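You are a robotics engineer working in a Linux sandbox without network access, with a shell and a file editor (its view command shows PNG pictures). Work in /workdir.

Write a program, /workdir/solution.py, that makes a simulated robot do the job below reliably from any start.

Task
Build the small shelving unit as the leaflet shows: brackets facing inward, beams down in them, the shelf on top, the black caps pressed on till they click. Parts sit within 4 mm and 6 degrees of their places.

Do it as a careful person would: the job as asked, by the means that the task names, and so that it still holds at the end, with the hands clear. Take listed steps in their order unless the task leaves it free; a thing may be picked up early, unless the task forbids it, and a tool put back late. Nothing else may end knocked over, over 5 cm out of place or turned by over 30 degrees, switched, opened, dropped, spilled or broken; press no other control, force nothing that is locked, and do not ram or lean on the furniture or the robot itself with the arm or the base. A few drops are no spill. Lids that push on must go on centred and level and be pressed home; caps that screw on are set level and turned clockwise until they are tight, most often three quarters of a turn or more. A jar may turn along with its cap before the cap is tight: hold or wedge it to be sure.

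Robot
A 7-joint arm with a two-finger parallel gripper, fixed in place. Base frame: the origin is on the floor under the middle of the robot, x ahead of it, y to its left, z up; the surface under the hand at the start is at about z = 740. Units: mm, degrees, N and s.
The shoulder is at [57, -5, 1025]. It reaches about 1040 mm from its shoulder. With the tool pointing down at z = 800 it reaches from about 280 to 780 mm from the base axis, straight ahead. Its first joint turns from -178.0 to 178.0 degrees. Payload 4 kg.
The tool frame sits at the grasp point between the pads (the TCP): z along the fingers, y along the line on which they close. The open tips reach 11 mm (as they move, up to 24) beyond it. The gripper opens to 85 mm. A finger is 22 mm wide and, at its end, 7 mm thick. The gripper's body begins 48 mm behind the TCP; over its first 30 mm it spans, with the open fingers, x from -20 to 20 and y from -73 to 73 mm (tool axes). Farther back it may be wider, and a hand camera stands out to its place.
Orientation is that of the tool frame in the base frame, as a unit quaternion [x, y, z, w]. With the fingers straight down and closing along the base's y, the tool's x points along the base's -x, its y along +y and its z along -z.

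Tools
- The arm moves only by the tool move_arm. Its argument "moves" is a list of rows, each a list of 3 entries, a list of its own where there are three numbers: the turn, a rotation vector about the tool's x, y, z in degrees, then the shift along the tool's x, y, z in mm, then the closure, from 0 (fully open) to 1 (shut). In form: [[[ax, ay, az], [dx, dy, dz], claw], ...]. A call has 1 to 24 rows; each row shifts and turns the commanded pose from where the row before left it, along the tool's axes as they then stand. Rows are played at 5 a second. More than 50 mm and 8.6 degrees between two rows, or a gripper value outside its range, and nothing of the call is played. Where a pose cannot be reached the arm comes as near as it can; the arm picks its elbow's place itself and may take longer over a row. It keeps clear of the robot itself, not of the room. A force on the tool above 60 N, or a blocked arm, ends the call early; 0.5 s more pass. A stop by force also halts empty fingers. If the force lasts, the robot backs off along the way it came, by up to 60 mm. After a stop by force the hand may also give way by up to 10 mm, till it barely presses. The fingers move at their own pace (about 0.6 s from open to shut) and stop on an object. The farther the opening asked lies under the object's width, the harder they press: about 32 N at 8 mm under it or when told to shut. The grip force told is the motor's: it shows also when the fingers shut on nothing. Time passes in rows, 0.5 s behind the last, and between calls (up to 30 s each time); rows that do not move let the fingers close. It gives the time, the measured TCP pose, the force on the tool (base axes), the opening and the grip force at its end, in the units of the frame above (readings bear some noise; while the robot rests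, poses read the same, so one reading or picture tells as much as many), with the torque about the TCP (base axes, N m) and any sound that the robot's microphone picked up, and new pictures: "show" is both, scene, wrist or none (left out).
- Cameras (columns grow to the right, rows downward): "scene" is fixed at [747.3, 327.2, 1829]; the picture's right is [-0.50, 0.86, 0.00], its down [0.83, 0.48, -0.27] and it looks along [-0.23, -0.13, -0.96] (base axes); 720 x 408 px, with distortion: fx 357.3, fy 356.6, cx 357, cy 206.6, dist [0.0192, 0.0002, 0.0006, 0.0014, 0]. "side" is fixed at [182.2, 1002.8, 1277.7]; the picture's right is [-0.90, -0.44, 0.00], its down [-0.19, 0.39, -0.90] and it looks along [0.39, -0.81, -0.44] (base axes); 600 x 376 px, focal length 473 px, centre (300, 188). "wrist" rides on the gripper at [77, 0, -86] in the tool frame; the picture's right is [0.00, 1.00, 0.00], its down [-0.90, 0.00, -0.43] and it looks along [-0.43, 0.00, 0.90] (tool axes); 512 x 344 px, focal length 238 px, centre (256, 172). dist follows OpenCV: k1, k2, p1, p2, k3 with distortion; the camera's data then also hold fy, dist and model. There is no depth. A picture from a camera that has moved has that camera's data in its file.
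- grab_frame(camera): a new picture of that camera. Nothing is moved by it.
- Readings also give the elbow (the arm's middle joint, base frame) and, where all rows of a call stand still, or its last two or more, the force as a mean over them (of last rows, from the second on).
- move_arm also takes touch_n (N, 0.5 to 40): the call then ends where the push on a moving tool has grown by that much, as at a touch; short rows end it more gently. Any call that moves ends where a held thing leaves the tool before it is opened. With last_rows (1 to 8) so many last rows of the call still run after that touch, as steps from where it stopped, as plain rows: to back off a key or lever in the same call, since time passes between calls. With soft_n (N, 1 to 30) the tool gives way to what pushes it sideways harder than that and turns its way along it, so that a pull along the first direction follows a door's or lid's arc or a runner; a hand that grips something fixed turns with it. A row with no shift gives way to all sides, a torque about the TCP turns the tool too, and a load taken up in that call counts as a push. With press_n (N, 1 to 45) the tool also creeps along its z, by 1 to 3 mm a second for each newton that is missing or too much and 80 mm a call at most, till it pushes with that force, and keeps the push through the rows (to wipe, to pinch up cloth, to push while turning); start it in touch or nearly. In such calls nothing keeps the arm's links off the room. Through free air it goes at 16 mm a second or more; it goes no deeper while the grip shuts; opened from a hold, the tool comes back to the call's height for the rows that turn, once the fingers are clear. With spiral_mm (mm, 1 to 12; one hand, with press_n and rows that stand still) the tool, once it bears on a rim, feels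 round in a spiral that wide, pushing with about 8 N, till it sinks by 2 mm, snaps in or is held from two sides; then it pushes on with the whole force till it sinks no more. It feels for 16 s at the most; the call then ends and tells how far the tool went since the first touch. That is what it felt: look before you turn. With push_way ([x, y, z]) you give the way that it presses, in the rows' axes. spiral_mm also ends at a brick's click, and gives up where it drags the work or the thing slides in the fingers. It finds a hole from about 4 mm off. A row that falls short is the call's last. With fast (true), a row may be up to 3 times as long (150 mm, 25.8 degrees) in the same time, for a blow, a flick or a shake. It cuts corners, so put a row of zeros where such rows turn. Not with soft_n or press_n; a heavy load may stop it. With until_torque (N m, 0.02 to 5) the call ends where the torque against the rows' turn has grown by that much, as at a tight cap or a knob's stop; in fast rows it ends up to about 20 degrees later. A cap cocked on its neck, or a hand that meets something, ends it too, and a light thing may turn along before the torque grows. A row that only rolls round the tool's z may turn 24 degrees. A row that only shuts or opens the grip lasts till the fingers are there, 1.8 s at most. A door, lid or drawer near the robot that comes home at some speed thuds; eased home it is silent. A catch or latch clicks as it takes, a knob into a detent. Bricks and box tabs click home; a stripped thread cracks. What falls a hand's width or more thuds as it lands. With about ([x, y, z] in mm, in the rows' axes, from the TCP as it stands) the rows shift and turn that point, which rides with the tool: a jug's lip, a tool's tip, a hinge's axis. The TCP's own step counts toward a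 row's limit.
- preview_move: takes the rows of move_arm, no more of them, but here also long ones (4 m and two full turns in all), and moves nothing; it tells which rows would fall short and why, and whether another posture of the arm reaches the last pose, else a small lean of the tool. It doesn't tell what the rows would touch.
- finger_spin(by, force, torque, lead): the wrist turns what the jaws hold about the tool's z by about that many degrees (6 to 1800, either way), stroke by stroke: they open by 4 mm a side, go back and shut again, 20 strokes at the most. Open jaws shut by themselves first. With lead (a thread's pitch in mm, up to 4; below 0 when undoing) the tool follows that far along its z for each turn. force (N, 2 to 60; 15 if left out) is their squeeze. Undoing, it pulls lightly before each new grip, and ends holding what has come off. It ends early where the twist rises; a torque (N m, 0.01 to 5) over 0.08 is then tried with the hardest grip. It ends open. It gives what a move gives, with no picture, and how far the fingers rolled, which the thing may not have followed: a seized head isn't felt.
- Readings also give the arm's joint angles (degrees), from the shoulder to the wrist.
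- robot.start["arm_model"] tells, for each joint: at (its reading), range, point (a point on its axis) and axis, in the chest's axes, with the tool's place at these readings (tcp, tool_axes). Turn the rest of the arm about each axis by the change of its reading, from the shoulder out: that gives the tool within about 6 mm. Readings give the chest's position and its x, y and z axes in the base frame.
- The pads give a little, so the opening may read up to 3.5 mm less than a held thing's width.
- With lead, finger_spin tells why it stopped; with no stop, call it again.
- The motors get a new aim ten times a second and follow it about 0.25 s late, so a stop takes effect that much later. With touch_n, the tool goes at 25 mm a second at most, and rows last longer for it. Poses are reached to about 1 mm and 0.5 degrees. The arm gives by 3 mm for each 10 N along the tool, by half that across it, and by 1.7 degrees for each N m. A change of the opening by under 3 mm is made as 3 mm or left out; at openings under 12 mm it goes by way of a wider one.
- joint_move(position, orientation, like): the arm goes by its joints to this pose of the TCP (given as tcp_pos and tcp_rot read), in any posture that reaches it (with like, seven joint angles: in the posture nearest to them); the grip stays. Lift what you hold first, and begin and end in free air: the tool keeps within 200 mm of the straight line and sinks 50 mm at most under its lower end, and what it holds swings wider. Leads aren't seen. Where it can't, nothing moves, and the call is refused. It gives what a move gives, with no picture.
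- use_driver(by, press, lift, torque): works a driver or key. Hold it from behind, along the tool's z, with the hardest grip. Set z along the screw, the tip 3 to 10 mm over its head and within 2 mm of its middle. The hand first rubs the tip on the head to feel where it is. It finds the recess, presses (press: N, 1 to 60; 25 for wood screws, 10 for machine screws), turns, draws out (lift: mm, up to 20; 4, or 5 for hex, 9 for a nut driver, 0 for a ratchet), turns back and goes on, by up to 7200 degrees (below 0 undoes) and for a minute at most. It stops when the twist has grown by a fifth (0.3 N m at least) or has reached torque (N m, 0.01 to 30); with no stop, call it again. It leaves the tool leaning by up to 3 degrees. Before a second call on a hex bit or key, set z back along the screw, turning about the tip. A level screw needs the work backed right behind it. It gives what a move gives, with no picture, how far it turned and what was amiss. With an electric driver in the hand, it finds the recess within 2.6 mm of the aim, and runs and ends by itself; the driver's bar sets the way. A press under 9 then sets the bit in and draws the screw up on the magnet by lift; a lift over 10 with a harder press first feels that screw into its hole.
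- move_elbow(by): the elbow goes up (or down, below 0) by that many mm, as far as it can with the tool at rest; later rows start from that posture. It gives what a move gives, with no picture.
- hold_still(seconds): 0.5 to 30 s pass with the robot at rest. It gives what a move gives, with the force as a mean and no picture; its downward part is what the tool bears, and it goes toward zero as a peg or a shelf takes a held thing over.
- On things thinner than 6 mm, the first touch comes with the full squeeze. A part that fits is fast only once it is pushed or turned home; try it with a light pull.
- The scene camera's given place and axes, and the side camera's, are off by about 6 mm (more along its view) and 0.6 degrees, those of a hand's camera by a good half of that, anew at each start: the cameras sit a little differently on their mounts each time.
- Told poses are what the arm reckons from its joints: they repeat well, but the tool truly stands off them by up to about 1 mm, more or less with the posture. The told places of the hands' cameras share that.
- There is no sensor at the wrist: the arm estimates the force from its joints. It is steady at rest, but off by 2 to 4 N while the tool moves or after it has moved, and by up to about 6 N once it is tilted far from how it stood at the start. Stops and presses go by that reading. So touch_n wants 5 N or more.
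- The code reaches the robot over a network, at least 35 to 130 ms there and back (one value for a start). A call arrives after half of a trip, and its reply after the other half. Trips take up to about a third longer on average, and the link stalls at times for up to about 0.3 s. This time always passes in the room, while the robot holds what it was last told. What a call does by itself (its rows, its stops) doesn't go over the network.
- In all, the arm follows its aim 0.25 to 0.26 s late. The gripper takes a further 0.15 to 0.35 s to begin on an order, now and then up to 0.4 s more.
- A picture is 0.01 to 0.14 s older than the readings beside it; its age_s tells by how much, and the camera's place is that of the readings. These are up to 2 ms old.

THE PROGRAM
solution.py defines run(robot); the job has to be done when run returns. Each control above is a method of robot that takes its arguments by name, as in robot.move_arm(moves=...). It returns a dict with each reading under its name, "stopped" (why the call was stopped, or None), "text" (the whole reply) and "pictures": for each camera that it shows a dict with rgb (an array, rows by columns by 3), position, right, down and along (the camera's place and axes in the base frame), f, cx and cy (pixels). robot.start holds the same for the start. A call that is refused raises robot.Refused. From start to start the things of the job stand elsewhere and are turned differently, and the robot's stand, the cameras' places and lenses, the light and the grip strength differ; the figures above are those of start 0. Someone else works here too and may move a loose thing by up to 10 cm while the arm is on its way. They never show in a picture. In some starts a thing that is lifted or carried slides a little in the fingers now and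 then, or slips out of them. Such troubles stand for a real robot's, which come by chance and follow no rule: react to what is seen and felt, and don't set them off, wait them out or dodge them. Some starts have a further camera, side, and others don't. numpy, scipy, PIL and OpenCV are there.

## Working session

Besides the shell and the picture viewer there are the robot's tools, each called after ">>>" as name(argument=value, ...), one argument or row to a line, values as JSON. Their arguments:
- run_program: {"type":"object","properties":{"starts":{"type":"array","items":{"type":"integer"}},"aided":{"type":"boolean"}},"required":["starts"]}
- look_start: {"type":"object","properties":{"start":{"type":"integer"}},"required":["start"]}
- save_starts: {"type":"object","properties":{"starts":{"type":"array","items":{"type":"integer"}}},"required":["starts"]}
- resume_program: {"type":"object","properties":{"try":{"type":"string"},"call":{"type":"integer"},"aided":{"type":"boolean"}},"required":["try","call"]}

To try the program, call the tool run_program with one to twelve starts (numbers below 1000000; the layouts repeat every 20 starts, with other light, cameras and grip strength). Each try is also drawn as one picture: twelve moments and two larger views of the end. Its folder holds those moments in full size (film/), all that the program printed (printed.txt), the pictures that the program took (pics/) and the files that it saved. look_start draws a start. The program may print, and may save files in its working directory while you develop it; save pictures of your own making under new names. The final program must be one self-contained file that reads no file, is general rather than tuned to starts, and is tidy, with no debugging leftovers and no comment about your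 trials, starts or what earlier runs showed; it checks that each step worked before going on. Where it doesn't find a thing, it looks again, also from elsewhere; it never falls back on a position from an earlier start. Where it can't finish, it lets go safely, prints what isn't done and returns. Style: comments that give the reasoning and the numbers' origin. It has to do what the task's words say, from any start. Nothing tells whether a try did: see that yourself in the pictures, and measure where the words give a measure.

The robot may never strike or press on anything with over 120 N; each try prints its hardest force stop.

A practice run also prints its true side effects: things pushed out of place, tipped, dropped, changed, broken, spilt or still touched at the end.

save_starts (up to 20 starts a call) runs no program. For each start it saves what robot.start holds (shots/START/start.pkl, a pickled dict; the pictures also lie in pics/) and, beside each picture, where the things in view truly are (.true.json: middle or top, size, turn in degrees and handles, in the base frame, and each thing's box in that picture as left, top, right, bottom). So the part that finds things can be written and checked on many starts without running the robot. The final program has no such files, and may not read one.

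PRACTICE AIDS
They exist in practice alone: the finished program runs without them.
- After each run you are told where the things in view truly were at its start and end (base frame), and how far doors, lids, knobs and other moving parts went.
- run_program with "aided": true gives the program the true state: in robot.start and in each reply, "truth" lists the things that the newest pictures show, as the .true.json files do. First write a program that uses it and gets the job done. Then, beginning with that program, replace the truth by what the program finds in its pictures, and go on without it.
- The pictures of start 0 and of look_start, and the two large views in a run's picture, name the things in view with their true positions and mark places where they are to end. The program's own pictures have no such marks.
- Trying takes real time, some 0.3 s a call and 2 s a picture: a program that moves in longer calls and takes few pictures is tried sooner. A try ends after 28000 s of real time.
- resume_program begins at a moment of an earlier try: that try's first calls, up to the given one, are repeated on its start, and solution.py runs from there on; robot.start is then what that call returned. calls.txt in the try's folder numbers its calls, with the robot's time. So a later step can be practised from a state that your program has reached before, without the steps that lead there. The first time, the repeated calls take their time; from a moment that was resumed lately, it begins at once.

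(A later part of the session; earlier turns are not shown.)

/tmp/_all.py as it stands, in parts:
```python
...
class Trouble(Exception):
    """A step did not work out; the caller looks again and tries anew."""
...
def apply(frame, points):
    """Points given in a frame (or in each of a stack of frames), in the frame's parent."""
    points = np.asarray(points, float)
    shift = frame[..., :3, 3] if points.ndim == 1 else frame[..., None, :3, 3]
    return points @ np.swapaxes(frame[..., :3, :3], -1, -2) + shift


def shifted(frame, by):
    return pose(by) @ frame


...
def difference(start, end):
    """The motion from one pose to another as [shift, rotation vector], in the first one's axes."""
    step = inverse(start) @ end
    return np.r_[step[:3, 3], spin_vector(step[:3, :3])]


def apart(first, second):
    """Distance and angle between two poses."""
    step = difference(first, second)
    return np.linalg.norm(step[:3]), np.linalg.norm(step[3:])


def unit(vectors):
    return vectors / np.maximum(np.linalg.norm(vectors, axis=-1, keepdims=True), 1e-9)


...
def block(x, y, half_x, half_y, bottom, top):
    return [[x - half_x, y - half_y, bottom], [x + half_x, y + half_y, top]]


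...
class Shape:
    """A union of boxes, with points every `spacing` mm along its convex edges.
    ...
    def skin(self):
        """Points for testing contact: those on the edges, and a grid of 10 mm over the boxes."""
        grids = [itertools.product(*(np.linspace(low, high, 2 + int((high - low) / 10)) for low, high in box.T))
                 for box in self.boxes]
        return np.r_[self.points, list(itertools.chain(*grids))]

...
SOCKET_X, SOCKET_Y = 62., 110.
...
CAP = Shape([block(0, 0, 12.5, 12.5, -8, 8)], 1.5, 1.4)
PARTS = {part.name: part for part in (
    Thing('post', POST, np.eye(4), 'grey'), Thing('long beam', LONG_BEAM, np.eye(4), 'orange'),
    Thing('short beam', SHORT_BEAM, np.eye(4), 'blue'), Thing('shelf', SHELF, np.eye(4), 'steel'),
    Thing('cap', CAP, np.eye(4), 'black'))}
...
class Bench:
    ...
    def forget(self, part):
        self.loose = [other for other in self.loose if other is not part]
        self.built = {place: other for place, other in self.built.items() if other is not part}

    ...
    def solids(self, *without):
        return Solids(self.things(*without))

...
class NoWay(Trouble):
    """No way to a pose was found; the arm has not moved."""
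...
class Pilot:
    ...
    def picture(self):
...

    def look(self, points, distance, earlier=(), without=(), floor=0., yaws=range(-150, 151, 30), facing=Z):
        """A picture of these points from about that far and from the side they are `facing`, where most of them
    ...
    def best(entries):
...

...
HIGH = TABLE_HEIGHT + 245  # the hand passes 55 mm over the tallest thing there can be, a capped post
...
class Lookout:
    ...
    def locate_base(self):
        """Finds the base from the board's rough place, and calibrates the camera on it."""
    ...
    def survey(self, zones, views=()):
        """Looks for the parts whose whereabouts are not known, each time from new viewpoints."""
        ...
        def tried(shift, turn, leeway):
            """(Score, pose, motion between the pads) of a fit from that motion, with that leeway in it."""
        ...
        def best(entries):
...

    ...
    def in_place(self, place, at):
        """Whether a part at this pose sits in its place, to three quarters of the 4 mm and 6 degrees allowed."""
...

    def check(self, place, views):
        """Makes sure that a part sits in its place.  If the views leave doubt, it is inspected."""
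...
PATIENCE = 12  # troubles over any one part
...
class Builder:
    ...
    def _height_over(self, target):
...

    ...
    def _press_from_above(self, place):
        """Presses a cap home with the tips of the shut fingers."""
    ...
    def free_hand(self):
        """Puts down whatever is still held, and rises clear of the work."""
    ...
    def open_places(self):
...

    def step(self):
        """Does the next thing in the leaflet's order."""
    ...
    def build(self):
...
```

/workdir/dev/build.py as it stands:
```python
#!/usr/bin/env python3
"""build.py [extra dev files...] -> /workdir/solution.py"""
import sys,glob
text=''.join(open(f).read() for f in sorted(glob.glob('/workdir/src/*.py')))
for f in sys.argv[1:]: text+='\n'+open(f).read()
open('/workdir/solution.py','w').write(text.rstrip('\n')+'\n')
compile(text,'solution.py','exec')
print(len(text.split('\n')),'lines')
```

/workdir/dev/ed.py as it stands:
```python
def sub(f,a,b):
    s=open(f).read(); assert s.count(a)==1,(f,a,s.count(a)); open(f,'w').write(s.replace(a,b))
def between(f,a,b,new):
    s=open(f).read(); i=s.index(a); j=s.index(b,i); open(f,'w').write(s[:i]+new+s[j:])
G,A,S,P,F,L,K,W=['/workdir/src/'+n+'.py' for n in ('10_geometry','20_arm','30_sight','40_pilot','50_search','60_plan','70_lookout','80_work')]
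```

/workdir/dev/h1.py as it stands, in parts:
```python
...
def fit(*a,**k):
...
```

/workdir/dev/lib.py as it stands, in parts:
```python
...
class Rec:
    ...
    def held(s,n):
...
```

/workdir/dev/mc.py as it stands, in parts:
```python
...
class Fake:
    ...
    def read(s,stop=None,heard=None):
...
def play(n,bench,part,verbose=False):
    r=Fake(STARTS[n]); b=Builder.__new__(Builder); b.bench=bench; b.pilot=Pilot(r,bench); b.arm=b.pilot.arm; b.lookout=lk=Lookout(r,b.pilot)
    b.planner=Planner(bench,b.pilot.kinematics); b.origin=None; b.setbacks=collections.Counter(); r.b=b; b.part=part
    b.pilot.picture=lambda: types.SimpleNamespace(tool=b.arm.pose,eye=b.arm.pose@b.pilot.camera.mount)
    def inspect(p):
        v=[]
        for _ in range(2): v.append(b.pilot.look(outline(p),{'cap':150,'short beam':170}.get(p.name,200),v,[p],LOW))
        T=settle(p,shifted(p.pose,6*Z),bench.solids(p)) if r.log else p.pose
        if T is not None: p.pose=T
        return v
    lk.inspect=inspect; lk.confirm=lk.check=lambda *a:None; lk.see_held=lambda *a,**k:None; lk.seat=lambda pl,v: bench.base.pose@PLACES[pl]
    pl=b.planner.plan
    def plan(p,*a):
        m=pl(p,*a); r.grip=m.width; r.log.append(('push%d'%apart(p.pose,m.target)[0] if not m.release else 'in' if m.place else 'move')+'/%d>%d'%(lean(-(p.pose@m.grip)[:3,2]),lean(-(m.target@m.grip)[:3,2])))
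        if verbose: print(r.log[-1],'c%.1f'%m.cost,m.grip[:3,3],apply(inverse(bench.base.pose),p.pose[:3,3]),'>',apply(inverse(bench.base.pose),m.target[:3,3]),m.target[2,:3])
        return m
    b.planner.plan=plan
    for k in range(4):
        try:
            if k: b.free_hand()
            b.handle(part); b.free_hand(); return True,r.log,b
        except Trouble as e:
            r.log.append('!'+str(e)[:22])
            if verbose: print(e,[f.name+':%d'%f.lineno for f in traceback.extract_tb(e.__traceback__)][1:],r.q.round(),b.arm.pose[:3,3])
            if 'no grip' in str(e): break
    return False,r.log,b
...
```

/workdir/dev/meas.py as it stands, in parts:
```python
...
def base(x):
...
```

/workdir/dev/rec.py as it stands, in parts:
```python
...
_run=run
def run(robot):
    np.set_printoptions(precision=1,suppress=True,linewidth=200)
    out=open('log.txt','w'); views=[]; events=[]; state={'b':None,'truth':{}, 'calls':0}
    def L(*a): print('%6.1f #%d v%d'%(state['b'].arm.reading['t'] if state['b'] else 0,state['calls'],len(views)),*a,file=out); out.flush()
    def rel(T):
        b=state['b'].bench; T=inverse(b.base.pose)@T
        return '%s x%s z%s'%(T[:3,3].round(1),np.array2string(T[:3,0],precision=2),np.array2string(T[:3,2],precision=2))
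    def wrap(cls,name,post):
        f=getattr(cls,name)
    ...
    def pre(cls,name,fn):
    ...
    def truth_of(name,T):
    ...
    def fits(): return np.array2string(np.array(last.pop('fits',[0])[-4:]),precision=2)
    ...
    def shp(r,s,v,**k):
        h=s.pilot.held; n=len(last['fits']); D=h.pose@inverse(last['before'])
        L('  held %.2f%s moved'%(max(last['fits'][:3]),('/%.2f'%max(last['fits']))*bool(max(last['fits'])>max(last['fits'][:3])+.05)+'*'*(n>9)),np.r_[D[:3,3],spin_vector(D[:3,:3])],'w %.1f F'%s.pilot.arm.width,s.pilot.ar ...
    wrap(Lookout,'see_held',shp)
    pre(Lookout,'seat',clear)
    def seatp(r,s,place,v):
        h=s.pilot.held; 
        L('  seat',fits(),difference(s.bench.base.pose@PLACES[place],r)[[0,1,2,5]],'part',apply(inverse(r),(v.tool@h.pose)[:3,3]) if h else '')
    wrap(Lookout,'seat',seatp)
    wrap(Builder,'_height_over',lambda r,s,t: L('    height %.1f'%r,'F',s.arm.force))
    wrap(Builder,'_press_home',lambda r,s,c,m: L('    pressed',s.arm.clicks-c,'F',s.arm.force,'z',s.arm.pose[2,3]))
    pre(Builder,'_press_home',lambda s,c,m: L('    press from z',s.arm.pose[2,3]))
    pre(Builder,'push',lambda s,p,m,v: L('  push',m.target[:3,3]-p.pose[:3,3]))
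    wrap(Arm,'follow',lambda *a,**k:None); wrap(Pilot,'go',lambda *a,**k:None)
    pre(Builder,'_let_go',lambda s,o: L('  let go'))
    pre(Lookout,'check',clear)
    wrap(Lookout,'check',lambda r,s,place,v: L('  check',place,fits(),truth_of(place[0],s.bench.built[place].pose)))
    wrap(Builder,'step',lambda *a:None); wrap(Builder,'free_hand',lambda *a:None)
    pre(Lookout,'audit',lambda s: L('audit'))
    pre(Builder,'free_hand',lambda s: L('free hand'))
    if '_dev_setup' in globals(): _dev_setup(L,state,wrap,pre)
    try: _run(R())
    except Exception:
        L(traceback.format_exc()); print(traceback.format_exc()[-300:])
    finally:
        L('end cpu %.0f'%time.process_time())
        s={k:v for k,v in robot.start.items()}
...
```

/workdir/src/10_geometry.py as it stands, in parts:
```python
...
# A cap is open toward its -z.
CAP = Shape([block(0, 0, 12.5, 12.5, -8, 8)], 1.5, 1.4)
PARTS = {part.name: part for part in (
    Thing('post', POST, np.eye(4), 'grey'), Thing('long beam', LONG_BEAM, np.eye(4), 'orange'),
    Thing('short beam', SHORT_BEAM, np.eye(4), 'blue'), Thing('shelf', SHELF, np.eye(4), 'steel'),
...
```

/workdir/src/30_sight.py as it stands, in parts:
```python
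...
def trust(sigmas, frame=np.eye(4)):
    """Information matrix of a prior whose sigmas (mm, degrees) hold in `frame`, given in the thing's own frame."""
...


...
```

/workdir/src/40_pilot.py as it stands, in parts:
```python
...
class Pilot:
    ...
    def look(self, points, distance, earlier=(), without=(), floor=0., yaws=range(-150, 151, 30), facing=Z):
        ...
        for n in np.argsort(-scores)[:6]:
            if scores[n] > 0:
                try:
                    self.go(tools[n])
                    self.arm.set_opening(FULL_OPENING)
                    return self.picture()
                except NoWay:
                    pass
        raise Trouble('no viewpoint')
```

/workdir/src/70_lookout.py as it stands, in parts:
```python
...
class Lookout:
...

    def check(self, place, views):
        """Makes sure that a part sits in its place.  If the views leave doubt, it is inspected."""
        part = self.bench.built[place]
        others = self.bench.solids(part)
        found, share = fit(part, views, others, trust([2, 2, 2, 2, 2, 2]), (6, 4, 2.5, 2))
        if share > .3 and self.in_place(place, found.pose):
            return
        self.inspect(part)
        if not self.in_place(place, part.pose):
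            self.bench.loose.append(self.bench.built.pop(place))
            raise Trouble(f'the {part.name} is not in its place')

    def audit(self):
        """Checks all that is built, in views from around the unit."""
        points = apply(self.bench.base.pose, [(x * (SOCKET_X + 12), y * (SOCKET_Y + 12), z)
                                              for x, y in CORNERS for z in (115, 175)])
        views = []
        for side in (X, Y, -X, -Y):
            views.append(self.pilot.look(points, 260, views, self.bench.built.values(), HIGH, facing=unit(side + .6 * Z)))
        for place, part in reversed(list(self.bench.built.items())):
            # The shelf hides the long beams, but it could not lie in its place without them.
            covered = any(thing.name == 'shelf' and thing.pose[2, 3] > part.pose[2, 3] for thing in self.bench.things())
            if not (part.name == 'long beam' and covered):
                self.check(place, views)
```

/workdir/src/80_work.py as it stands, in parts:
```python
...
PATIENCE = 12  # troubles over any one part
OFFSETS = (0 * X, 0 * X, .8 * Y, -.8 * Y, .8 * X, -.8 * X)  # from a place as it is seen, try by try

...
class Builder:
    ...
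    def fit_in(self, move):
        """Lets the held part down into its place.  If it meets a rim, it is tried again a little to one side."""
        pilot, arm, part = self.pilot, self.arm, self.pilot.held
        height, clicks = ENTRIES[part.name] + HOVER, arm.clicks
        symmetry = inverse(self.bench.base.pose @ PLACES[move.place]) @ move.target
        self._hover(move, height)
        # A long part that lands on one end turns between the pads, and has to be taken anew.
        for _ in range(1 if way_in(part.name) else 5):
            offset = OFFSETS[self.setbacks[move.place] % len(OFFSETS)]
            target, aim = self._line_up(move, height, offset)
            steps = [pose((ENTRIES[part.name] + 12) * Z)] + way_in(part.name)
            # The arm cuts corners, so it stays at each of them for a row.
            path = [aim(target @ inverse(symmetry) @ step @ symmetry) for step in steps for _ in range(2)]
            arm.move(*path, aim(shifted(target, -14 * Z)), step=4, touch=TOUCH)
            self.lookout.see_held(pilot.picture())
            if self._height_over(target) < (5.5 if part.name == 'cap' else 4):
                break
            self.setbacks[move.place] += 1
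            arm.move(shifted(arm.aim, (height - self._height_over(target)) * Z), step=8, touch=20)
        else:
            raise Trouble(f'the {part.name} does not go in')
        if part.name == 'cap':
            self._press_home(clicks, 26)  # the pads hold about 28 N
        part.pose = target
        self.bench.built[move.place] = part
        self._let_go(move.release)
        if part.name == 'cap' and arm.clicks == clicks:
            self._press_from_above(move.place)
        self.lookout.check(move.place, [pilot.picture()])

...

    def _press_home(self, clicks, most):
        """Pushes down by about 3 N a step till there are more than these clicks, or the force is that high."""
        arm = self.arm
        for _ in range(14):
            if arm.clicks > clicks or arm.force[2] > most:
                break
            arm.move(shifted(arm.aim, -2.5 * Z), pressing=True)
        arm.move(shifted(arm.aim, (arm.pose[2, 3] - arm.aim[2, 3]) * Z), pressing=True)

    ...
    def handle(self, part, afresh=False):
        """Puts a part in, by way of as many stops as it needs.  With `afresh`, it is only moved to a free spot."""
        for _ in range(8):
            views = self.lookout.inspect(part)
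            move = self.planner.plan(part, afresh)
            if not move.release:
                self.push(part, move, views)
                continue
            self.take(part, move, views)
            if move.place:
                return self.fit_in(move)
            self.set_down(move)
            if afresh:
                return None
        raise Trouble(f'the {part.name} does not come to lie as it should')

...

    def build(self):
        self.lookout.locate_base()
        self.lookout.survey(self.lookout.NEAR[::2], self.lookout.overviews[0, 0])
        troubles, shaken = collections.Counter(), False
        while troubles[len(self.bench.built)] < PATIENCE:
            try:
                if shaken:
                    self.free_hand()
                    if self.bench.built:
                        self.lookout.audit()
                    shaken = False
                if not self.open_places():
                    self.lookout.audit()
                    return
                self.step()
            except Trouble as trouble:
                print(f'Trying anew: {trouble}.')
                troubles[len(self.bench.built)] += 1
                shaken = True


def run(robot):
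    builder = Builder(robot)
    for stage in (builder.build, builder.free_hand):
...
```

```bash
cd /workdir/dev; cat > e11.py <<'EOF'
from ed import *
sub(G,"CAP = Shape([block(0, 0, 12.5, 12.5, -8, 8)], 1.5, 1.4)\n","CAP = Shape([block(0, 0, 12.5, 12.5, -8, 8)], 1.5, 1.4)\nCAP.skin = CAP.skin[abs(CAP.skin[:, :2]).max(1) > 12]  # only its walls count, since a post fits inside\n")
s=open(K).read(); i=s.index("    def check(self, place, views):")
open(K,'w').write(s[:i]+'''    def check(self, place, views):
        """Whether a part sits in its place; if not, it no longer counts as built.
        Seated parts have over half of their edges borne out; with less, the part is inspected."""
        part = self.bench.built[place]
        found, share = fit(part, views, self.bench.solids(part), trust([2, 2, 2, 2, 2, 2]), (6, 4, 2.5, 2))
        if share < .55 or not self.in_place(place, found.pose):
            with contextlib.suppress(Trouble):
                self.inspect(part)
            if place in self.bench.built and not self.in_place(place, part.pose):
                self.bench.loose.append(self.bench.built.pop(place))
        return place in self.bench.built

    def audit(self, kinds):
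        """Checks the built parts of these kinds, in views from around the unit."""
        places, views = [place for place in self.bench.built if place[0] in kinds], []
        points = apply(self.bench.base.pose, [(x * (SOCKET_X + 12), y * (SOCKET_Y + 12), z)
                                              for x, y in CORNERS for z in (115, 175)])
        for side in (X, Y, -X, -Y) if places else ():
            with contextlib.suppress(NoWay):
                views.append(self.pilot.look(points, 260, views, self.bench.built.values(), HIGH,
                                             facing=unit(side + .6 * Z)))
        for place in places:
            if not self.check(place, views):
                print(f'A {place[0]} is not in its place.')


''')
sub(P,"raise Trouble('no viewpoint')","raise NoWay('no viewpoint')")
sub(W,'''            if self._height_over(target) < (5.5 if part.name == 'cap' else 4):
                break
            self.setbacks[move.place] += 1
            arm.move(shifted(arm.aim, (height - self._height_over(target)) * Z), step=8, touch=20)
''','''            # A cap stops up to 4 mm short of home until it is pressed.
            reached = arm.pose @ part.pose
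            short = reached[2, 3] - target[2, 3]
            if short < (5.5 if part.name == 'cap' else 4) and apart(reached, target)[1] < 8:
                break
            self.setbacks[move.place] += 1
            arm.move(shifted(arm.aim, (height - max(short, 0)) * Z), step=8, touch=20)
''')
between(W,"        if part.name == 'cap' and arm.clicks == clicks:","    def _press_home","""        if part.name != 'cap':
            if not self.lookout.check(move.place, [pilot.picture()]):
                raise Trouble(f'the {part.name} is not in its place')
        elif arm.clicks == clicks:
            self._press_from_above(move.place)

""")
sub(W,'''            move = self.planner.plan(part, afresh)
''','''            for place in self.open_places():  # a part that slips just over its place may fall right into it
                if place[0] == part.name != 'cap' and self.lookout.in_place(place, part.pose):
                    self.bench.forget(part)
                    self.bench.built[place] = part
                    return None
            move = self.planner.plan(part, afresh)
''')
between(W,"    def build(self):","def run(robot):",'''    def build(self):
        """Builds the unit.  What is built is checked after each trouble, and before the next kind goes onto it."""
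        bench, lookout = self.bench, self.lookout
        lookout.locate_base()
        lookout.survey(lookout.NEAR[::2], lookout.overviews[0, 0])
        troubles, checked_for = collections.Counter(), 'post'
        while self.open_places() and troubles[len(bench.built)] < PATIENCE:
            try:
                if checked_for != self.open_places()[0][0]:
                    self.free_hand()
                    kinds = {kind for kind, _ in bench.built}
                    lookout.audit(kinds.difference(*(HOLDS_DOWN[kind] for kind in kinds)))
                    checked_for = self.open_places()[0][0]
                self.step()
            except Trouble as trouble:
                print(f'Trying anew: {trouble}.')
                troubles[len(bench.built)] += 1
                checked_for = None
        self.free_hand()
        lookout.audit(set(PARTS) - {'long beam'})  # these are hidden by now


''')
sub(W,"OFFSETS = (0 * X","""# What must be left alone once a part of each kind is on.  A cap that has clicked would pull its post out.
HOLDS_DOWN = {'post': [], 'long beam': ['post'], 'short beam': ['post'], 'shelf': ['long beam', 'short beam'],
              'cap': ['shelf', 'cap']}
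OFFSETS = (0 * X""")
sub('rec.py',"    wrap(Builder,'_height_over',lambda r,s,t: L('    height %.1f'%r,'F',s.arm.force))\n","")
sub('rec.py',"L('  check',place,fits(),truth_of(place[0],s.bench.built[place].pose))","L('  check' if r else '  ! step CHECK',place,fits(),r and truth_of(place[0],s.bench.built[place].pose))")
sub('rec.py',"pre(Lookout,'audit',lambda s: L('audit'))","pre(Lookout,'audit',lambda s,k: L('audit'))")
sub('rec.py',"'*'*(n>9)","'*'*(n>30)")
sub('mc.py',"lk.confirm=lk.check=lambda *a:None","lk.confirm=lk.check=lambda *a:True")
EOF
python3 e11.py; export OMP_NUM_THREADS=1; (python3 h1.py 019_start30 020_start20 020_start17 020_start29 020_start45 > /tmp/h0.txt & python3 h1.py 019_start31 019_start27 020_start44 020_start46 017_start23 020_start48 > /tmp/h1.txt; wait); cat /tmp/h0.txt /tmp/h1.txt | awk '!(($1==20) && ($2>225))'
```

```text
019_start30 56 [1.41 1.76 2.45]
20 59 long beam  steady 0.59 best 0.89  [-2.   0.6  1.8]
20 60 long beam  steady 0.75 best 0.75  [-0.3  1.5  2.3]
20 62 long beam  steady 0.53 best 0.66  [-0.6  2.   6.7]
20 108 cap  steady 0.36 best 0.88 * [-0.6  1.5  1.5]
20 109 cap  steady 0.88 best 0.88  [-0.9  2.   2.1]
020_start20 92 [ 1.17  2.5  26.18]
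17 80 post  steady 0.35 best 0.71  [-0.2 -0.8 -2.8]
17 81 post  steady 0.76 best 0.76  [ 1.1  0.9 -2.4]
17 82 post  steady 0.78 best 0.78  [ 1.   0.4 -2.6]
020_start17 66 [0.94 1.93 2.93]
29 45 post  steady 0.54 best 0.71  [ 2.7 -0.1  0.1]
29 47 post  steady 0.54 best 0.66  [ 2.6 -0.5  0.5]
29 117 short beam  steady 0.52 best 0.73  [ 1.6 -2.1 -5.4]
29 118 short beam  steady 0.86 best 0.86  [ 2.2  0.4 -3.4]
29 119 short beam  steady 0.85 best 0.85  [ 2.  -0.6 -3.8]
29 120 short beam  steady 0.61 best 0.81  [ 2.2 -0.3 -3.7]
29 159 cap  steady 0.12 best 0.95 * [0.7 1.3 2.5]
020_start29 66 [1.3  2.64 6.03]
020_start45 69 [1.49 1.81 2.54]
31 54 long beam  steady 0.65 best 0.78  [ 0.2  1.8 -8.8]
31 55 long beam  steady 0.83 best 0.83  [-0.4 -0.8 -8.5]
31 56 long beam  steady 0.75 best 0.89  [-0.1  0.2 -8.3]
31 127 cap  steady 0.87 best 0.87  [1.3 1.3 1.8]
31 176 cap first steady 0.05 best 0.05  [3.6 2.5 1.2]
31 177 cap  steady 0.03 best 0.88 * [0.3 0.5 0.6]
019_start31 75 [1.59 2.4  8.99]
27 53 long beam  steady 0.57 best 0.66  [ 0.  -1.2 -8.2]
27 54 long beam  steady 0.73 best 0.74  [-0.4 -1.3 -8.6]
27 55 long beam  steady 0.74 best 0.79  [ 0.3 -1.  -8. ]
27 61 long beam  steady 0.70 best 0.88  [ 1.   1.4 -8.7]
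27 62 long beam  steady 0.69 best 0.93  [ 0.8  1.4 -9. ]
27 63 long beam  steady 0.65 best 0.92  [ 0.9  1.2 -8.3]
27 64 long beam  steady 0.64 best 0.87  [ 0.4  1.3 -8.4]
27 95 cap first steady 0.28 best 0.28  [ 2.3 -1.6  0.5]
27 96 cap  steady 0.23 best 0.87 * [ 0.7 -0.5  2.9]
27 97 cap  steady 0.73 best 0.73  [-1.6 -1.5  1.9]
019_start27 68 [1.53 4.51 9.15]
020_start44 72 [1.16 1.74 2.02]
46 85 long beam  steady 0.82 best 0.86  [-0.8 -0.3 -2.9]
46 86 long beam  steady 0.72 best 0.73  [-1.  -0.7 -2.4]
46 87 long beam  steady 0.82 best 0.82  [-1.2  0.1 -2.6]
46 136 cap  steady 0.76 best 0.79  [ 0.5 -0.4 -2.9]
46 137 cap  steady 0.94 best 0.94  [-1.  -0.7 -2.6]
020_start46 66 [1.03 2.12 2.99]
23 60 long beam  steady 0.94 best 0.97  [ 0.4 -2.4 -1.1]
23 61 long beam  steady 0.89 best 0.89  [-0.3 -2.4 -1.4]
23 77 short beam first steady 0.23 best 0.23  [  1.2 -23.1   1. ]
23 78 short beam  steady 0.24 best 0.59  [  0.1 -23.1 -32.1]
23 79 short beam  steady 0.49 best 0.49  [  0.  -32.4 -21.8]
23 80 short beam  steady 0.49 best 0.49  [ -0.6 -20.2 -33.8]
23 114 short beam  steady 0.23 best 0.68 * [ -4.5   1.4 -14.3]
23 115 short beam  steady 0.23 best 0.58 * [ 7.3 -0.1  1.1]
23 116 short beam  steady 0.39 best 0.48 * [7.1 0.3 1.3]
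017_start23 68 [ 1.34  4.13 39.55]
48 63 long beam  steady 0.87 best 0.92  [-0.6 -1.9 -1.7]
48 64 long beam  steady 0.92 best 0.92  [ 0.1 -2.  -2.2]
020_start48 68 [0.92 2.16 2.91]
```

```bash
cd /workdir/dev; cat > e12.py <<'EOF'
from ed import *
between(K,"                starts = itertools.product((-6, 0, 6)","                found = other if","""                along = before[:3, np.argmax(np.diff(held.shape.boxes[0], axis=0))] * [1, 0, 1]
                shifts = [(across, 0, sink) for across in (-6, 0, 6) for sink in range(-4, 41, 6)]
                starts = [*itertools.product(shifts, (-24, -12, -5, 0, 5, 12, 24)),
                          *((along * slide, 0) for slide in range(-45, 46, 5))]
                other = best([tried(shift, turn, (2, .3, 3, 5)) for shift, turn in starts])
""")
EOF
python3 e12.py; python3 h1.py 017_start23; python3 mc.py 'range(200,206)'; cd ..; python3 dev/build.py dev/rec.py
```

```text
23 60 long beam  steady 0.94 best 0.97  [ 0.4 -2.4 -1.1]
23 61 long beam  steady 0.89 best 0.89  [-0.3 -2.4 -1.4]
23 77 short beam first steady 0.23 best 0.23  [  1.2 -23.1   1. ]
23 78 short beam  steady 0.24 best 0.59  [  0.1 -23.1 -32.1]
23 79 short beam  steady 0.49 best 0.49  [  0.  -32.4 -21.8]
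23 80 short beam  steady 0.49 best 0.49  [ -0.6 -20.2 -33.8]
23 114 short beam  steady 0.23 best 0.68 * [ -4.5   1.4 -14.3]
23 115 short beam  steady 0.23 best 0.58 * [ 7.3 -0.1  1.1]
23 116 short beam  steady 0.39 best 0.78 * [2.6 0.2 1.6]
017_start23 68 [ 1.34  2.86 39.55]
ok  200 post built0 x513 [43 26 17] yaw-71 up[0. 1. 0.] | move/44>45 in/0>0 3s
ok  201 post built3 x413 [-114 -273   39] yaw-82 up[ 0.  -1.   0.2] | move/36>44 in/0>0 2s
ok  202 post built2 x413 [  15 -241   31] yaw-111 up[-1.  0.  0.] | move/45>45 in/0>0 2s
ok  203 long beam built4 x513 [  66 -135   12] yaw179 up[ 0.   0.7 -0.7] | in/45>0 2s
BAD 204 cap built9 x563 [196 202   4] yaw72 up[ 0. -1.  0.] | !no grip on the cap can 8s
ok  205 short beam built7 x563 [ -32 -222   13] yaw-2 up[ 0.  -0.5 -0.9] | in/29>0 1s
bad 1 of 6
2067 lines
```

```bash
cd /workdir; wc src/*; cat src/10_geometry* src/20_arm*
```

```text
   275   1771  12745 src/10_geometry.py
   213   1428  10984 src/20_arm.py
   300   2175  17575 src/30_sight.py
   188   1279  10721 src/40_pilot.py
   160   1117   8608 src/50_search.py
   311   2556  19551 src/60_plan.py
   233   1664  13524 src/70_lookout.py
   282   1651  14411 src/80_work.py
  1962  13641 108119 total
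"""Builds the small shelving unit: posts, long beams, short beams, shelf, caps (the leaflet's order).

Every part is modelled as a few boxes.  Its pose is found by fitting the model's edges to pictures of
the wrist camera, which is first calibrated on the unit's base.  A planner picks a grip that is free of
collisions and within reach both where the part lies and where it belongs; if there is none, the part
is turned over in steps and set down in between.  Parts go in under force guard and are checked by eye
afterwards.  Whatever has moved, slid or fallen is looked for anew.

Units are mm, degrees and N.  A pose is a 4 x 4 matrix in the robot's base frame.
"""
import collections
import contextlib
import functools
import itertools
import math

import cv2
import numpy as np
from scipy import ndimage
from scipy.spatial.transform import Rotation

X, Y, Z = np.eye(3)


class Trouble(Exception):
    """A step did not work out; the caller looks again and tries anew."""


# ---------------------------------------------------------------- poses

def pose(place=(0, 0, 0), axes=np.eye(3)):
    result = np.eye(4)
    result[:3, :3], result[:3, 3] = axes, place
    return result


def spin(vector):
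    """Rotation matrix of a rotation vector in degrees."""
    return cv2.Rodrigues(np.radians(np.asarray(vector, float)))[0]


def spin_vector(axes):
    return Rotation.from_matrix(axes).as_rotvec(degrees=True)


def turned(vector, place=(0, 0, 0)):
    return pose(place, spin(vector))


def inverse(frame):
    return pose(-frame[:3, :3].T @ frame[:3, 3], frame[:3, :3].T)


def apply(frame, points):
    """Points given in a frame (or in each of a stack of frames), in the frame's parent."""
    points = np.asarray(points, float)
    shift = frame[..., :3, 3] if points.ndim == 1 else frame[..., None, :3, 3]
    return points @ np.swapaxes(frame[..., :3, :3], -1, -2) + shift


def shifted(frame, by):
    return pose(by) @ frame


def twist(step):
    """The small motion [shift, rotation vector] as a pose."""
    return turned(step[3:], step[:3])


def difference(start, end):
    """The motion from one pose to another as [shift, rotation vector], in the first one's axes."""
    step = inverse(start) @ end
    return np.r_[step[:3, 3], spin_vector(step[:3, :3])]


def apart(first, second):
    """Distance and angle between two poses."""
    step = difference(first, second)
    return np.linalg.norm(step[:3]), np.linalg.norm(step[3:])


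def unit(vectors):
    return vectors / np.maximum(np.linalg.norm(vectors, axis=-1, keepdims=True), 1e-9)


def lean(direction):
    """Angle between a unit vector and straight up."""
    return np.degrees(np.arccos(np.clip(direction[..., 2], -1, 1)))


def heading(direction):
    return math.degrees(math.atan2(direction[1], direction[0]))


def wrapped(angle):
    return (angle + 180) % 360 - 180


def tool_axes(yaw, tilt=0):
    """Fingers down with the camera's side toward yaw; a tilt above 0 leans the fingertips to that side."""
    return spin(yaw * Z) @ np.diag([1., -1, -1]) @ spin(tilt * Y)


# ---------------------------------------------------------------- the kit

def block(x, y, half_x, half_y, bottom, top):
    return [[x - half_x, y - half_y, bottom], [x + half_x, y + half_y, top]]


def tube(x, y, outer, inner, bottom, top):
    """The four walls of a square tube."""
    middle, half = (outer + inner) / 2, (outer - inner) / 2
    return [wall for side in (-middle, middle) for wall in (block(x + side, y, half, outer, bottom, top),
                                                            block(x, y + side, outer, half, bottom, top))]


def corners(box):
    return np.array(list(itertools.product(*np.transpose(box))))


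class Shape:
    """A union of boxes, with points every `spacing` mm along its convex edges.
    The edges are chamfered by `bevel` mm, those of thin boxes by a fifth of their thickness."""

    def __init__(self, boxes, spacing, bevel=1.2):
        self.boxes = np.array(boxes, float)
        self.corners = np.concatenate([corners(box) for box in self.boxes])
        samples, bevels = [], []
        for box, (i, j, k) in itertools.product(self.boxes, [(0, 1, 2), (1, 2, 0), (2, 0, 1)]):
            count = int((box[1, i] - box[0, i]) / spacing)
            for side_j, side_k, n in itertools.product((0, 1), (0, 1), range(count)):
                point = np.zeros(3)
                point[[i, j, k]] = np.interp(n + .5, [0, count], box[:, i]), box[side_j, j], box[side_k, k]
                samples.append([point, np.eye(3)[i], np.eye(3)[j] * (2 * side_j - 1), np.eye(3)[k] * (2 * side_k - 1)])
                bevels.append(min(bevel, min(box[1] - box[0]) / 5))
        samples = np.array(samples)
        # Where boxes join there is no edge: around a true one, three of the four quarters are empty.
        convex = np.ones(len(samples), bool)
        for a, b in ((.1, .1), (.1, -.1), (-.1, .1)):
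            probes = (samples[:, 0] + a * samples[:, 2] + b * samples[:, 3])[:, None]
            convex &= ~((probes > self.boxes[:, 0]) & (probes < self.boxes[:, 1])).all(2).any(1)
        self.points, self.tangents, self.normals = samples[convex, 0], samples[convex, 1], samples[convex, 2:]
        self.bevels = np.array(bevels)[convex]

    def skin(self):
        """Points for testing contact: those on the edges, and a grid of 10 mm over the boxes."""
        grids = [itertools.product(*(np.linspace(low, high, 2 + int((high - low) / 10)) for low, high in box.T))
                 for box in self.boxes]
        return np.r_[self.points, list(itertools.chain(*grids))]

    def inward(self):
        """For each point of the skin, the way toward the middle of its box, by 3 mm at most along each axis."""
        middles = self.boxes.mean(1)
        owners = (abs(self.skin[:, None] - middles) - (self.boxes[:, 1] - middles)).max(2).argmin(1)
        return np.clip(middles[owners] - self.skin, -3, 3)


class Solids:
    """The boxes of several things, placed in the room."""

    def __init__(self, things):
        rows = [(thing.pose[:3, :3], apply(thing.pose, box.mean(0)), (box[1] - box[0]) / 2, thing)
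                for thing in things for box in thing.shape.boxes]
        self.axes, self.middles, self.halves = (np.array([row[n] for row in rows]) for n in range(3))
        self.things, self.owners = things, [row[3] for row in rows]

    def _near(self, low, high):
        reach = np.einsum('nij,nj->ni', np.abs(self.axes), self.halves)
        return np.flatnonzero(((self.middles + reach > low) & (self.middles - reach < high)).all(1))

    def clearance(self, centres, radii, enough=30.):
        """Least gap between the boxes and a set of balls (or each of a stack of sets), up to `enough`."""
        gaps = np.full(centres.shape[:-1], enough)
        flat = centres.reshape(-1, 3)
        spread = np.max(radii) + enough
        for n in self._near(flat.min(0) - spread, flat.max(0) + spread):
            outside = np.abs((centres - self.middles[n]) @ self.axes[n]) - self.halves[n]
            beyond = np.maximum(outside, 0)
            distance = np.sqrt(np.einsum('...i,...i', beyond, beyond))
            gaps = np.minimum(gaps, np.where(distance > 0, distance, -1.) - radii)
        return gaps.min(-1)

    def contacts(self, points, within):
        """The points that are in a box or within that far of one: (their numbers, ways out, depths)."""
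        found = [(np.zeros(0, int), np.zeros((0, 3)), np.zeros(0))]
        for n in self._near(points.min(0) - within, points.max(0) + within):
            local = (points - self.middles[n]) @ self.axes[n]
            outside = np.abs(local) - self.halves[n]
            near = np.flatnonzero(np.sort(outside)[:, 1:].clip(0) @ [1e3, 1] < within)
            axis = outside[near].argmax(1)
            found.append((near, self.axes[n].T[axis] * np.sign(local[near, axis])[:, None], -outside[near, axis]))
        return [np.concatenate(column) for column in zip(*found)]

    def entry(self, n, origin, rays, shrink=0.):
        """Multiples of the rays at which they enter box n; infinite where they miss it."""
        start, local = (origin - self.middles[n]) @ self.axes[n], rays @ self.axes[n]
        local = np.where(np.abs(local) < 1e-9, 1e-9, local)
        half = np.sign(local) * (self.halves[n] - shrink)
        first, last = ((-half - start) / local).max(-1), ((half - start) / local).min(-1)
        return np.where((first < last) & (first > 0), first, np.inf)

    def travel(self, points, way):
        """How far a set of points (or each of a stack of sets) can go that way before one of them meets a box."""
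        ends = points.reshape(-1, 3) + np.array([0 * way, 1000 * way])[:, None]
        near = self._near(ends.min((0, 1)), ends.max((0, 1)))
        return np.min([np.full(points.shape[:-1], np.inf)] + [self.entry(n, points, way) for n in near], 0).min(-1)

    def hide(self, eye, points):
        """Which of the points lie behind a box.  The boxes shrink a little, so as not to hide their own edges."""
        hidden = np.zeros(len(points), bool)
        if len(points):
            for n in self._near(np.minimum(points.min(0), eye), np.maximum(points.max(0), eye)):
                hidden |= self.entry(n, eye, points - eye, shrink=.4) < 1
        return hidden


class Thing:
    """Something in the room.  Its tint is the colour class by which it is told from its surroundings."""

    def __init__(self, name, shape, at, tint=None):
        self.name, self.shape, self.pose, self.tint = name, shape, at, tint

    def at(self, other_pose):
        return Thing(self.name, self.shape, other_pose, self.tint)


# The kit's dimensions, as measured in close-ups.  The base and the board have their origin in the middle
# of the face where they meet, x pointing away from the robot and y to its left.
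TABLE_HEIGHT = 740.
BOARD_THICKNESS, PLATE_THICKNESS, SOCKET_TOP = 9., 8., 34.
SOCKET_X, SOCKET_Y = 62., 110.
POST_LENGTH, POST_WIDTH = 160., 18.
BRACKET_FLOOR = 104.  # over the post's foot
BEAM_WIDTH, BEAM_HEIGHT = 12., 22.
CAP_WIDTH, CAP_HEIGHT = 25., 16.
CORNERS = [(1, 1), (-1, 1), (1, -1), (-1, -1)]
HOLDERS = [(95., -190. - 56 * n) for n in range(4)]

SOCKET = Shape(tube(0, 0, 13.3, 10.3, PLATE_THICKNESS, SOCKET_TOP), 2, .7)
BASE = Shape([block(0, 0, 78, 126, 0, PLATE_THICKNESS)]
             + [wall + [x * SOCKET_X, y * SOCKET_Y, 0] for x, y in CORNERS for wall in SOCKET.boxes], 3, .7)
BOARD = Shape([block(0, 0, 140, 400, -BOARD_THICKNESS, 0)], 8, .7)
# What is fixed on the board, all of it black: post holders, rails for the shelf, clips for the beams.
FIXTURES = Shape([wall for x, y in HOLDERS for wall in tube(x, y, 13.6, 9.6, 0, 14)]
                 + [block(50, 270 + side * 60, 55, 6, 0, 14) for side in (-1, 1)]
                 + [block(x + side * 9.4, -275 + end * reach, 2.1, 7, 0, 6)
                    for x, reach in ((25, 60.3), (-21.6, 60.3), (-68, 31.5), (-114.4, 31.5))
                    for side in (-1, 1) for end in (-1, 1)], 4)
# The table ends 85 mm before the board and 180 mm to its left.
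TABLE = Shape([block(170, -35, 395, 615, -40, -BOARD_THICKNESS)], 200)
# Room that the hand stays out of: the wall to the right, and the leaflet, which stands behind the
# board's left half and leans back by a little over half its height.
KEEP_OUT = Shape([block(0, -740, 900, 100, -100, 900)]
                 + [block(457 + .55 * z, 290, 300, 280, z - 10, z + 20) for z in range(0, 270, 30)], 200)

# A post has its origin in its middle, z up, and its brackets (a floor and two cheeks) toward x and y.
_BRACKET = [[[9, -9, 20], [20, 9, 24]], [[9, 7.2, 24], [20, 9, 40]], [[9, -9, 24], [20, -7.2, 40]]]
POST = Shape([block(0, 0, 9, 9, -80, 80)] + _BRACKET + [np.array(box)[:, [1, 0, 2]] for box in _BRACKET], 2.5)
# Beams lie along their x and stand on a narrow face.
LONG_BEAM = Shape([block(0, 0, 100.5, 6, -11, 11)], 2.5, 1.5)
SHORT_BEAM = Shape([block(0, 0, 52.5, 6, -11, 11)], 2, 1.5)
# The shelf's origin is in the middle of its plate's underside; it has a fin on top and two lips below.
SHELF = Shape([block(0, 0, 71, 100, 0, 3), block(0, 0, 49.5, 3, 3, 31)]
              + [block(side * 70, 0, 1, 100, -5, 0) for side in (-1, 1)], 4)
# A cap is open toward its -z.
CAP = Shape([block(0, 0, 12.5, 12.5, -8, 8)], 1.5, 1.4)
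CAP.skin = CAP.skin[abs(CAP.skin[:, :2]).max(1) > 12]  # only its walls count, since a post fits inside
PARTS = {part.name: part for part in (
    Thing('post', POST, np.eye(4), 'grey'), Thing('long beam', LONG_BEAM, np.eye(4), 'orange'),
    Thing('short beam', SHORT_BEAM, np.eye(4), 'blue'), Thing('shelf', SHELF, np.eye(4), 'steel'),
    Thing('cap', CAP, np.eye(4), 'black'))}


# ---------------------------------------------------------------- the hand's shape

FULL_OPENING = 85.
CAMERA_PLACE = np.array([77., 0, -86])


def tip_reach(width):
    """How far the fingertips stand beyond the TCP: they swing on 57 mm links, from 11 mm (open) to 24."""
    return 24 - 53 * (1 - math.sqrt(1 - ((width / 2 - 5) / 57) ** 2))


def hand_balls(width):
    """Balls that fill the hand at this opening, in the tool frame: (centres, radii)."""
    tip, inner = tip_reach(width), width / 2
    finger = [(x, inner + 3.5, tip - back, 3.5) for x in (-7.5, -2.5, 2.5, 7.5) for back in (3.5, 9, 16, 24, 33)]
    finger += [(x, inner + y, tip - .3, .3) for x in (-10.7, 10.7) for y in (.3, 6.7)]
    finger += [(0, inner + 8, tip - back, 6) for back in (22, 32)]
    finger += [(x, inner + y, tip - 49, 12) for x in (-7, 7) for y in (13, 23)]
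    finger += [(x, (inner + 84) / 2, (tip - 127) / 2, 13) for x in (-4, 4)]
    finger += [(0, 22, -72, 23), (0, 47, -74, 21)]
    body = [(0, 0, -72, 24), (0, 0, -100, 40), (0, 0, -130, 42)] + [(0, 0, z, 50) for z in range(-170, -340, -40)]
    cameras = [(82, 0, -97, 30), (50, 0, -115, 22)] + [(57, y, -152, 24) for y in (-28, 0, 28)]
    plug = [(-45, y, z, 19) for y in (-5, 5) for z in (-97, -116)]
    balls = np.array(finger + [(x, -y, z, r) for x, y, z, r in finger] + body + cameras + plug, float)
    return balls[:, :3], balls[:, 3]


def hand_hulls(width):
    """Point sets in the tool frame whose outlines cover the hand in the wrist camera's picture."""
    tip, inner = tip_reach(width), width / 2
    pad = corners([[-11, inner, tip - 38], [11, inner + 7.5, tip]])
    rib = corners([[-8, inner + 4, tip - 40], [8, inner + 15, tip - 12]])
    knuckle = corners([[-20, inner + 1, tip - 56], [20, inner + 18, tip - 36]])
    joint = corners([[-15, inner + 12, tip - 58], [15, inner + 34, tip - 41]])
    finger = [pad, rib, np.r_[rib[:2] * [-1, 1, 1], rib[6:], joint],
              np.r_[knuckle, corners([[-20, 6, -80], [20, 20, -70]])],
              np.r_[joint, corners([[-15, 40, -85], [15, 70, -58]])]]
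    return finger + [hull * [1, -1, 1] for hull in finger] + [corners([[-20, -40, -80], [20, 40, -47]])]


# ---------------------------------------------------------------- the arm

class Kinematics:
    """The arm as a ball shoulder, an elbow and a ball wrist.  That is true to about 2 degrees a joint,
    which is enough to tell beforehand whether a pose or a path is within reach."""

    AXES = (Z, Y, -Z, Y, -Z, Y, -Z)
    # The elbow stays clear of stretched, where forces read badly; the upper arm hardly leans back, as
    # the scene camera's pole stands behind the robot.
    OWN_LIMITS = {1: (-30, 126), 3: (8, 145)}

    def __init__(self, start):
        model = start['arm_model']
        points = np.array(model['point']) + start['chest position']
        tcp = np.array(model['tcp']) + start['chest position']
        self.shoulder = np.r_[points[0, :2], points[1, 2]]
        self.upper, self.fore, self.hand = np.linalg.norm(np.diff([*points[1::2], tcp], axis=0), axis=1)
        self.limits = np.array([self.OWN_LIMITS.get(n, limits) for n, limits in enumerate(model['range'])], float)

    def forward(self, joints):
        """The tool's pose and the Jacobian (mm and radians) at these joint angles."""
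        axes, place, lines = np.eye(3), self.shoulder, []
        for axis, angle, link in zip(self.AXES, joints, (0, self.upper, 0, self.fore, 0, self.hand, 0)):
            lines.append((place, axes @ axis))
            axes = axes @ spin(axis * angle)
            place = place + axes[:, 2] * link
        points, directions = np.swapaxes(lines, 0, 1)
        return pose(place, axes * [-1, -1, 1]), np.c_[np.cross(directions, place - points), directions].T

    def wrist(self, tools):
        return tools[..., :3, 3] - self.hand * tools[..., :3, 2] - self.shoulder

    def postures(self, tools, swivel):
        """Joint angles for a stack of tool poses, with the elbow swung by `swivel` from its highest place."""
        wrist = self.wrist(tools)
        span = np.linalg.norm(wrist, axis=1, keepdims=True)
        along = wrist / span
        side = unit(np.cross(Z, along))
        out = math.cos(math.radians(swivel)) * np.cross(along, side) + math.sin(math.radians(swivel)) * side
        cosine = np.clip((span ** 2 + self.upper ** 2 - self.fore ** 2) / (2 * span * self.upper), -1, 1)
        upper = cosine * along + np.sqrt(1 - cosine ** 2) * out
        fore = unit(wrist - self.upper * upper)
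        hinge = np.cross(out, along)
        shoulder_axis = unit(np.cross(Z, upper))
        shoulder_axis *= np.sign((shoulder_axis * side).sum(1, keepdims=True))
        wrist_axis = unit(np.cross(fore, tools[:, :3, 2]))

        def angle(first, second, about):
            return np.degrees(np.arctan2((np.cross(first, second) * about).sum(-1), (first * second).sum(-1)))

        return np.stack([angle(Y, shoulder_axis, Z), angle(Z, upper, shoulder_axis),
                         angle(shoulder_axis, hinge, -upper), angle(upper, fore, hinge),
                         angle(hinge, wrist_axis, -fore), angle(fore, tools[:, :3, 2], wrist_axis),
                         angle(wrist_axis, -tools[:, :3, 1], -tools[:, :3, 2])], axis=1)

    def margin(self, joints):
        """Degrees left to the nearest limit.  The wrist must not straighten either: it would flip there."""
        left = np.minimum(joints - self.limits[:, 0], self.limits[:, 1] - joints).min(-1)
        return np.minimum(left, joints[..., 5] - 8)

    def ease(self, tools):
        """The margin at each of these poses with the elbow at its best, less a little for swinging it."""
        return np.max([self.margin(self.postures(tools, swivel)) - abs(swivel) / 12
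                       for swivel in (0, -20, 20, -40, 40)], axis=0)

    def track(self, joints, path):
        """Follows a path with the least joint motion, as the robot does: (last joint angles, least margin)."""
        joints, least = np.array(joints, float), np.inf
        for target in path:
            for _ in range(3):
                now, jacobian = self.forward(joints)
                error = np.r_[target[:3, 3] - now[:3, 3], np.radians(spin_vector(target[:3, :3] @ now[:3, :3].T))]
                joints += np.degrees(jacobian.T @ np.linalg.solve(jacobian @ jacobian.T + 1e-4 * np.eye(6), error))
            # If the last of three corrections was still over a mm or half a degree, the pose is out of reach.
            least = min(least, self.margin(joints) if (abs(error) < [1, 1, 1, .01, .01, .01]).all() else -20)
            if least < -10:
                break
        return joints, least


def line(start, end, step=45., turn=8.):
    """Poses on the straight way from start (left out) to end, at most `step` mm and `turn` degrees apart."""
    motion = difference(start, end)
    count = max(1, math.ceil(np.linalg.norm(motion[:3]) / step), math.ceil(np.linalg.norm(motion[3:]) / turn))
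    return [start @ twist(motion * n / count) for n in range(1, count + 1)]


class Arm:
    """The robot's controls in terms of poses.  Rows are relative to the commanded pose, so that is kept as `aim`."""

    def __init__(self, robot):
        self.robot, self.reading = robot, robot.start
        self.aim, self.clicks = self.pose, 0
        self.closure = float(np.clip(1 - self.width / FULL_OPENING, 0, 1))

    @property
    def pose(self):
        return pose(self.reading['tcp_pos'], Rotation.from_quat(self.reading['tcp_rot']).as_matrix())

    @property
    def joints(self):
        return np.array(self.reading['joint angles'])

    @property
    def width(self):
        return self.reading['gripper_width']

    @property
    def force(self):
        return np.array(self.reading['wrist_force'])

    def _play(self, steps, **options):
        rows = [[step[3:].tolist(), step[:3].tolist(), self.closure] for step in steps]
        self.reading = self.robot.move_arm(moves=rows, **options)
        self.clicks += any(sound in str(self.reading.get('heard')) for sound in ('snap', 'click'))
        if self.reading['stopped']:
            self.aim = self.pose
        return self.reading['stopped']

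    def follow(self, path, touch=None, pressing=False):
        """Moves through the poses and tells whether a touch of that many N ended the move.
        Any other stop is trouble, and so is falling short, unless the tool is meant to press on something."""
        path = [step for start, end in zip([self.aim] + path, path) for step in line(start, end, 49, 8.4)]
        for first in range(0, len(path), 24):
            part = path[first:first + 24]
            steps = [difference(start, end) for start, end in zip([self.aim] + part, part)]
            part, self.aim = [self.aim] + part, part[-1]
            stopped = self._play(steps, **({'touch_n': touch} if touch else {}))
            if stopped and touch and 'as much as was asked' in stopped:
                # A touch leaves the commanded pose on the path, as far along as the tool got.
                passed = [at for start, end in zip(part, part[1:]) for at in line(start, end, .25, .25)]
                self.aim = min(passed, key=lambda at, now=self.pose: abs(at - now)[:3].sum(0) @ [20, 20, 20, 1])
                return True
            if stopped:
                raise Trouble(stopped.split(';')[0])
            distance, angle = apart(self.aim, self.pose)
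            if not (pressing or touch) and (distance > 6 or angle > 3):
                self.aim = self.pose
                raise Trouble('the arm fell short')
        return False

    def move(self, *goals, step=45., **options):
        return self.follow([at for start, end in zip((self.aim,) + goals, goals) for at in line(start, end, step)],
                           **options)

    def swing(self, goal, joints):
        """Goes to a pose by the joints, which sets the posture.  Tells whether the robot found a way there."""
        try:
            self.reading = self.robot.joint_move(position=goal[:3, 3].tolist(), like=joints.tolist(),
                                                 orientation=Rotation.from_matrix(goal[:3, :3]).as_quat().tolist())
        except self.robot.Refused:
            return False
        self.aim = goal
        if self.reading['stopped'] or apart(goal, self.pose)[0] > 6:
            self.aim = self.pose
            raise Trouble((self.reading['stopped'] or 'the arm fell short').split(';')[0])
        return True

    def rest(self, rows=2):
        stopped = self._play([np.zeros(6)] * rows)
        if stopped:
            raise Trouble(stopped.split(';')[0])

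    def set_opening(self, width):
        """Lets the fingers go to this opening during the next move."""
        self.closure = float(np.clip(1 - width / FULL_OPENING, 0, 1))

    def fingers(self, width):
        """Drives the fingers to this opening (0 is the hardest grip) and waits for them."""
        self.set_opening(width)
        self.rest(3)
```

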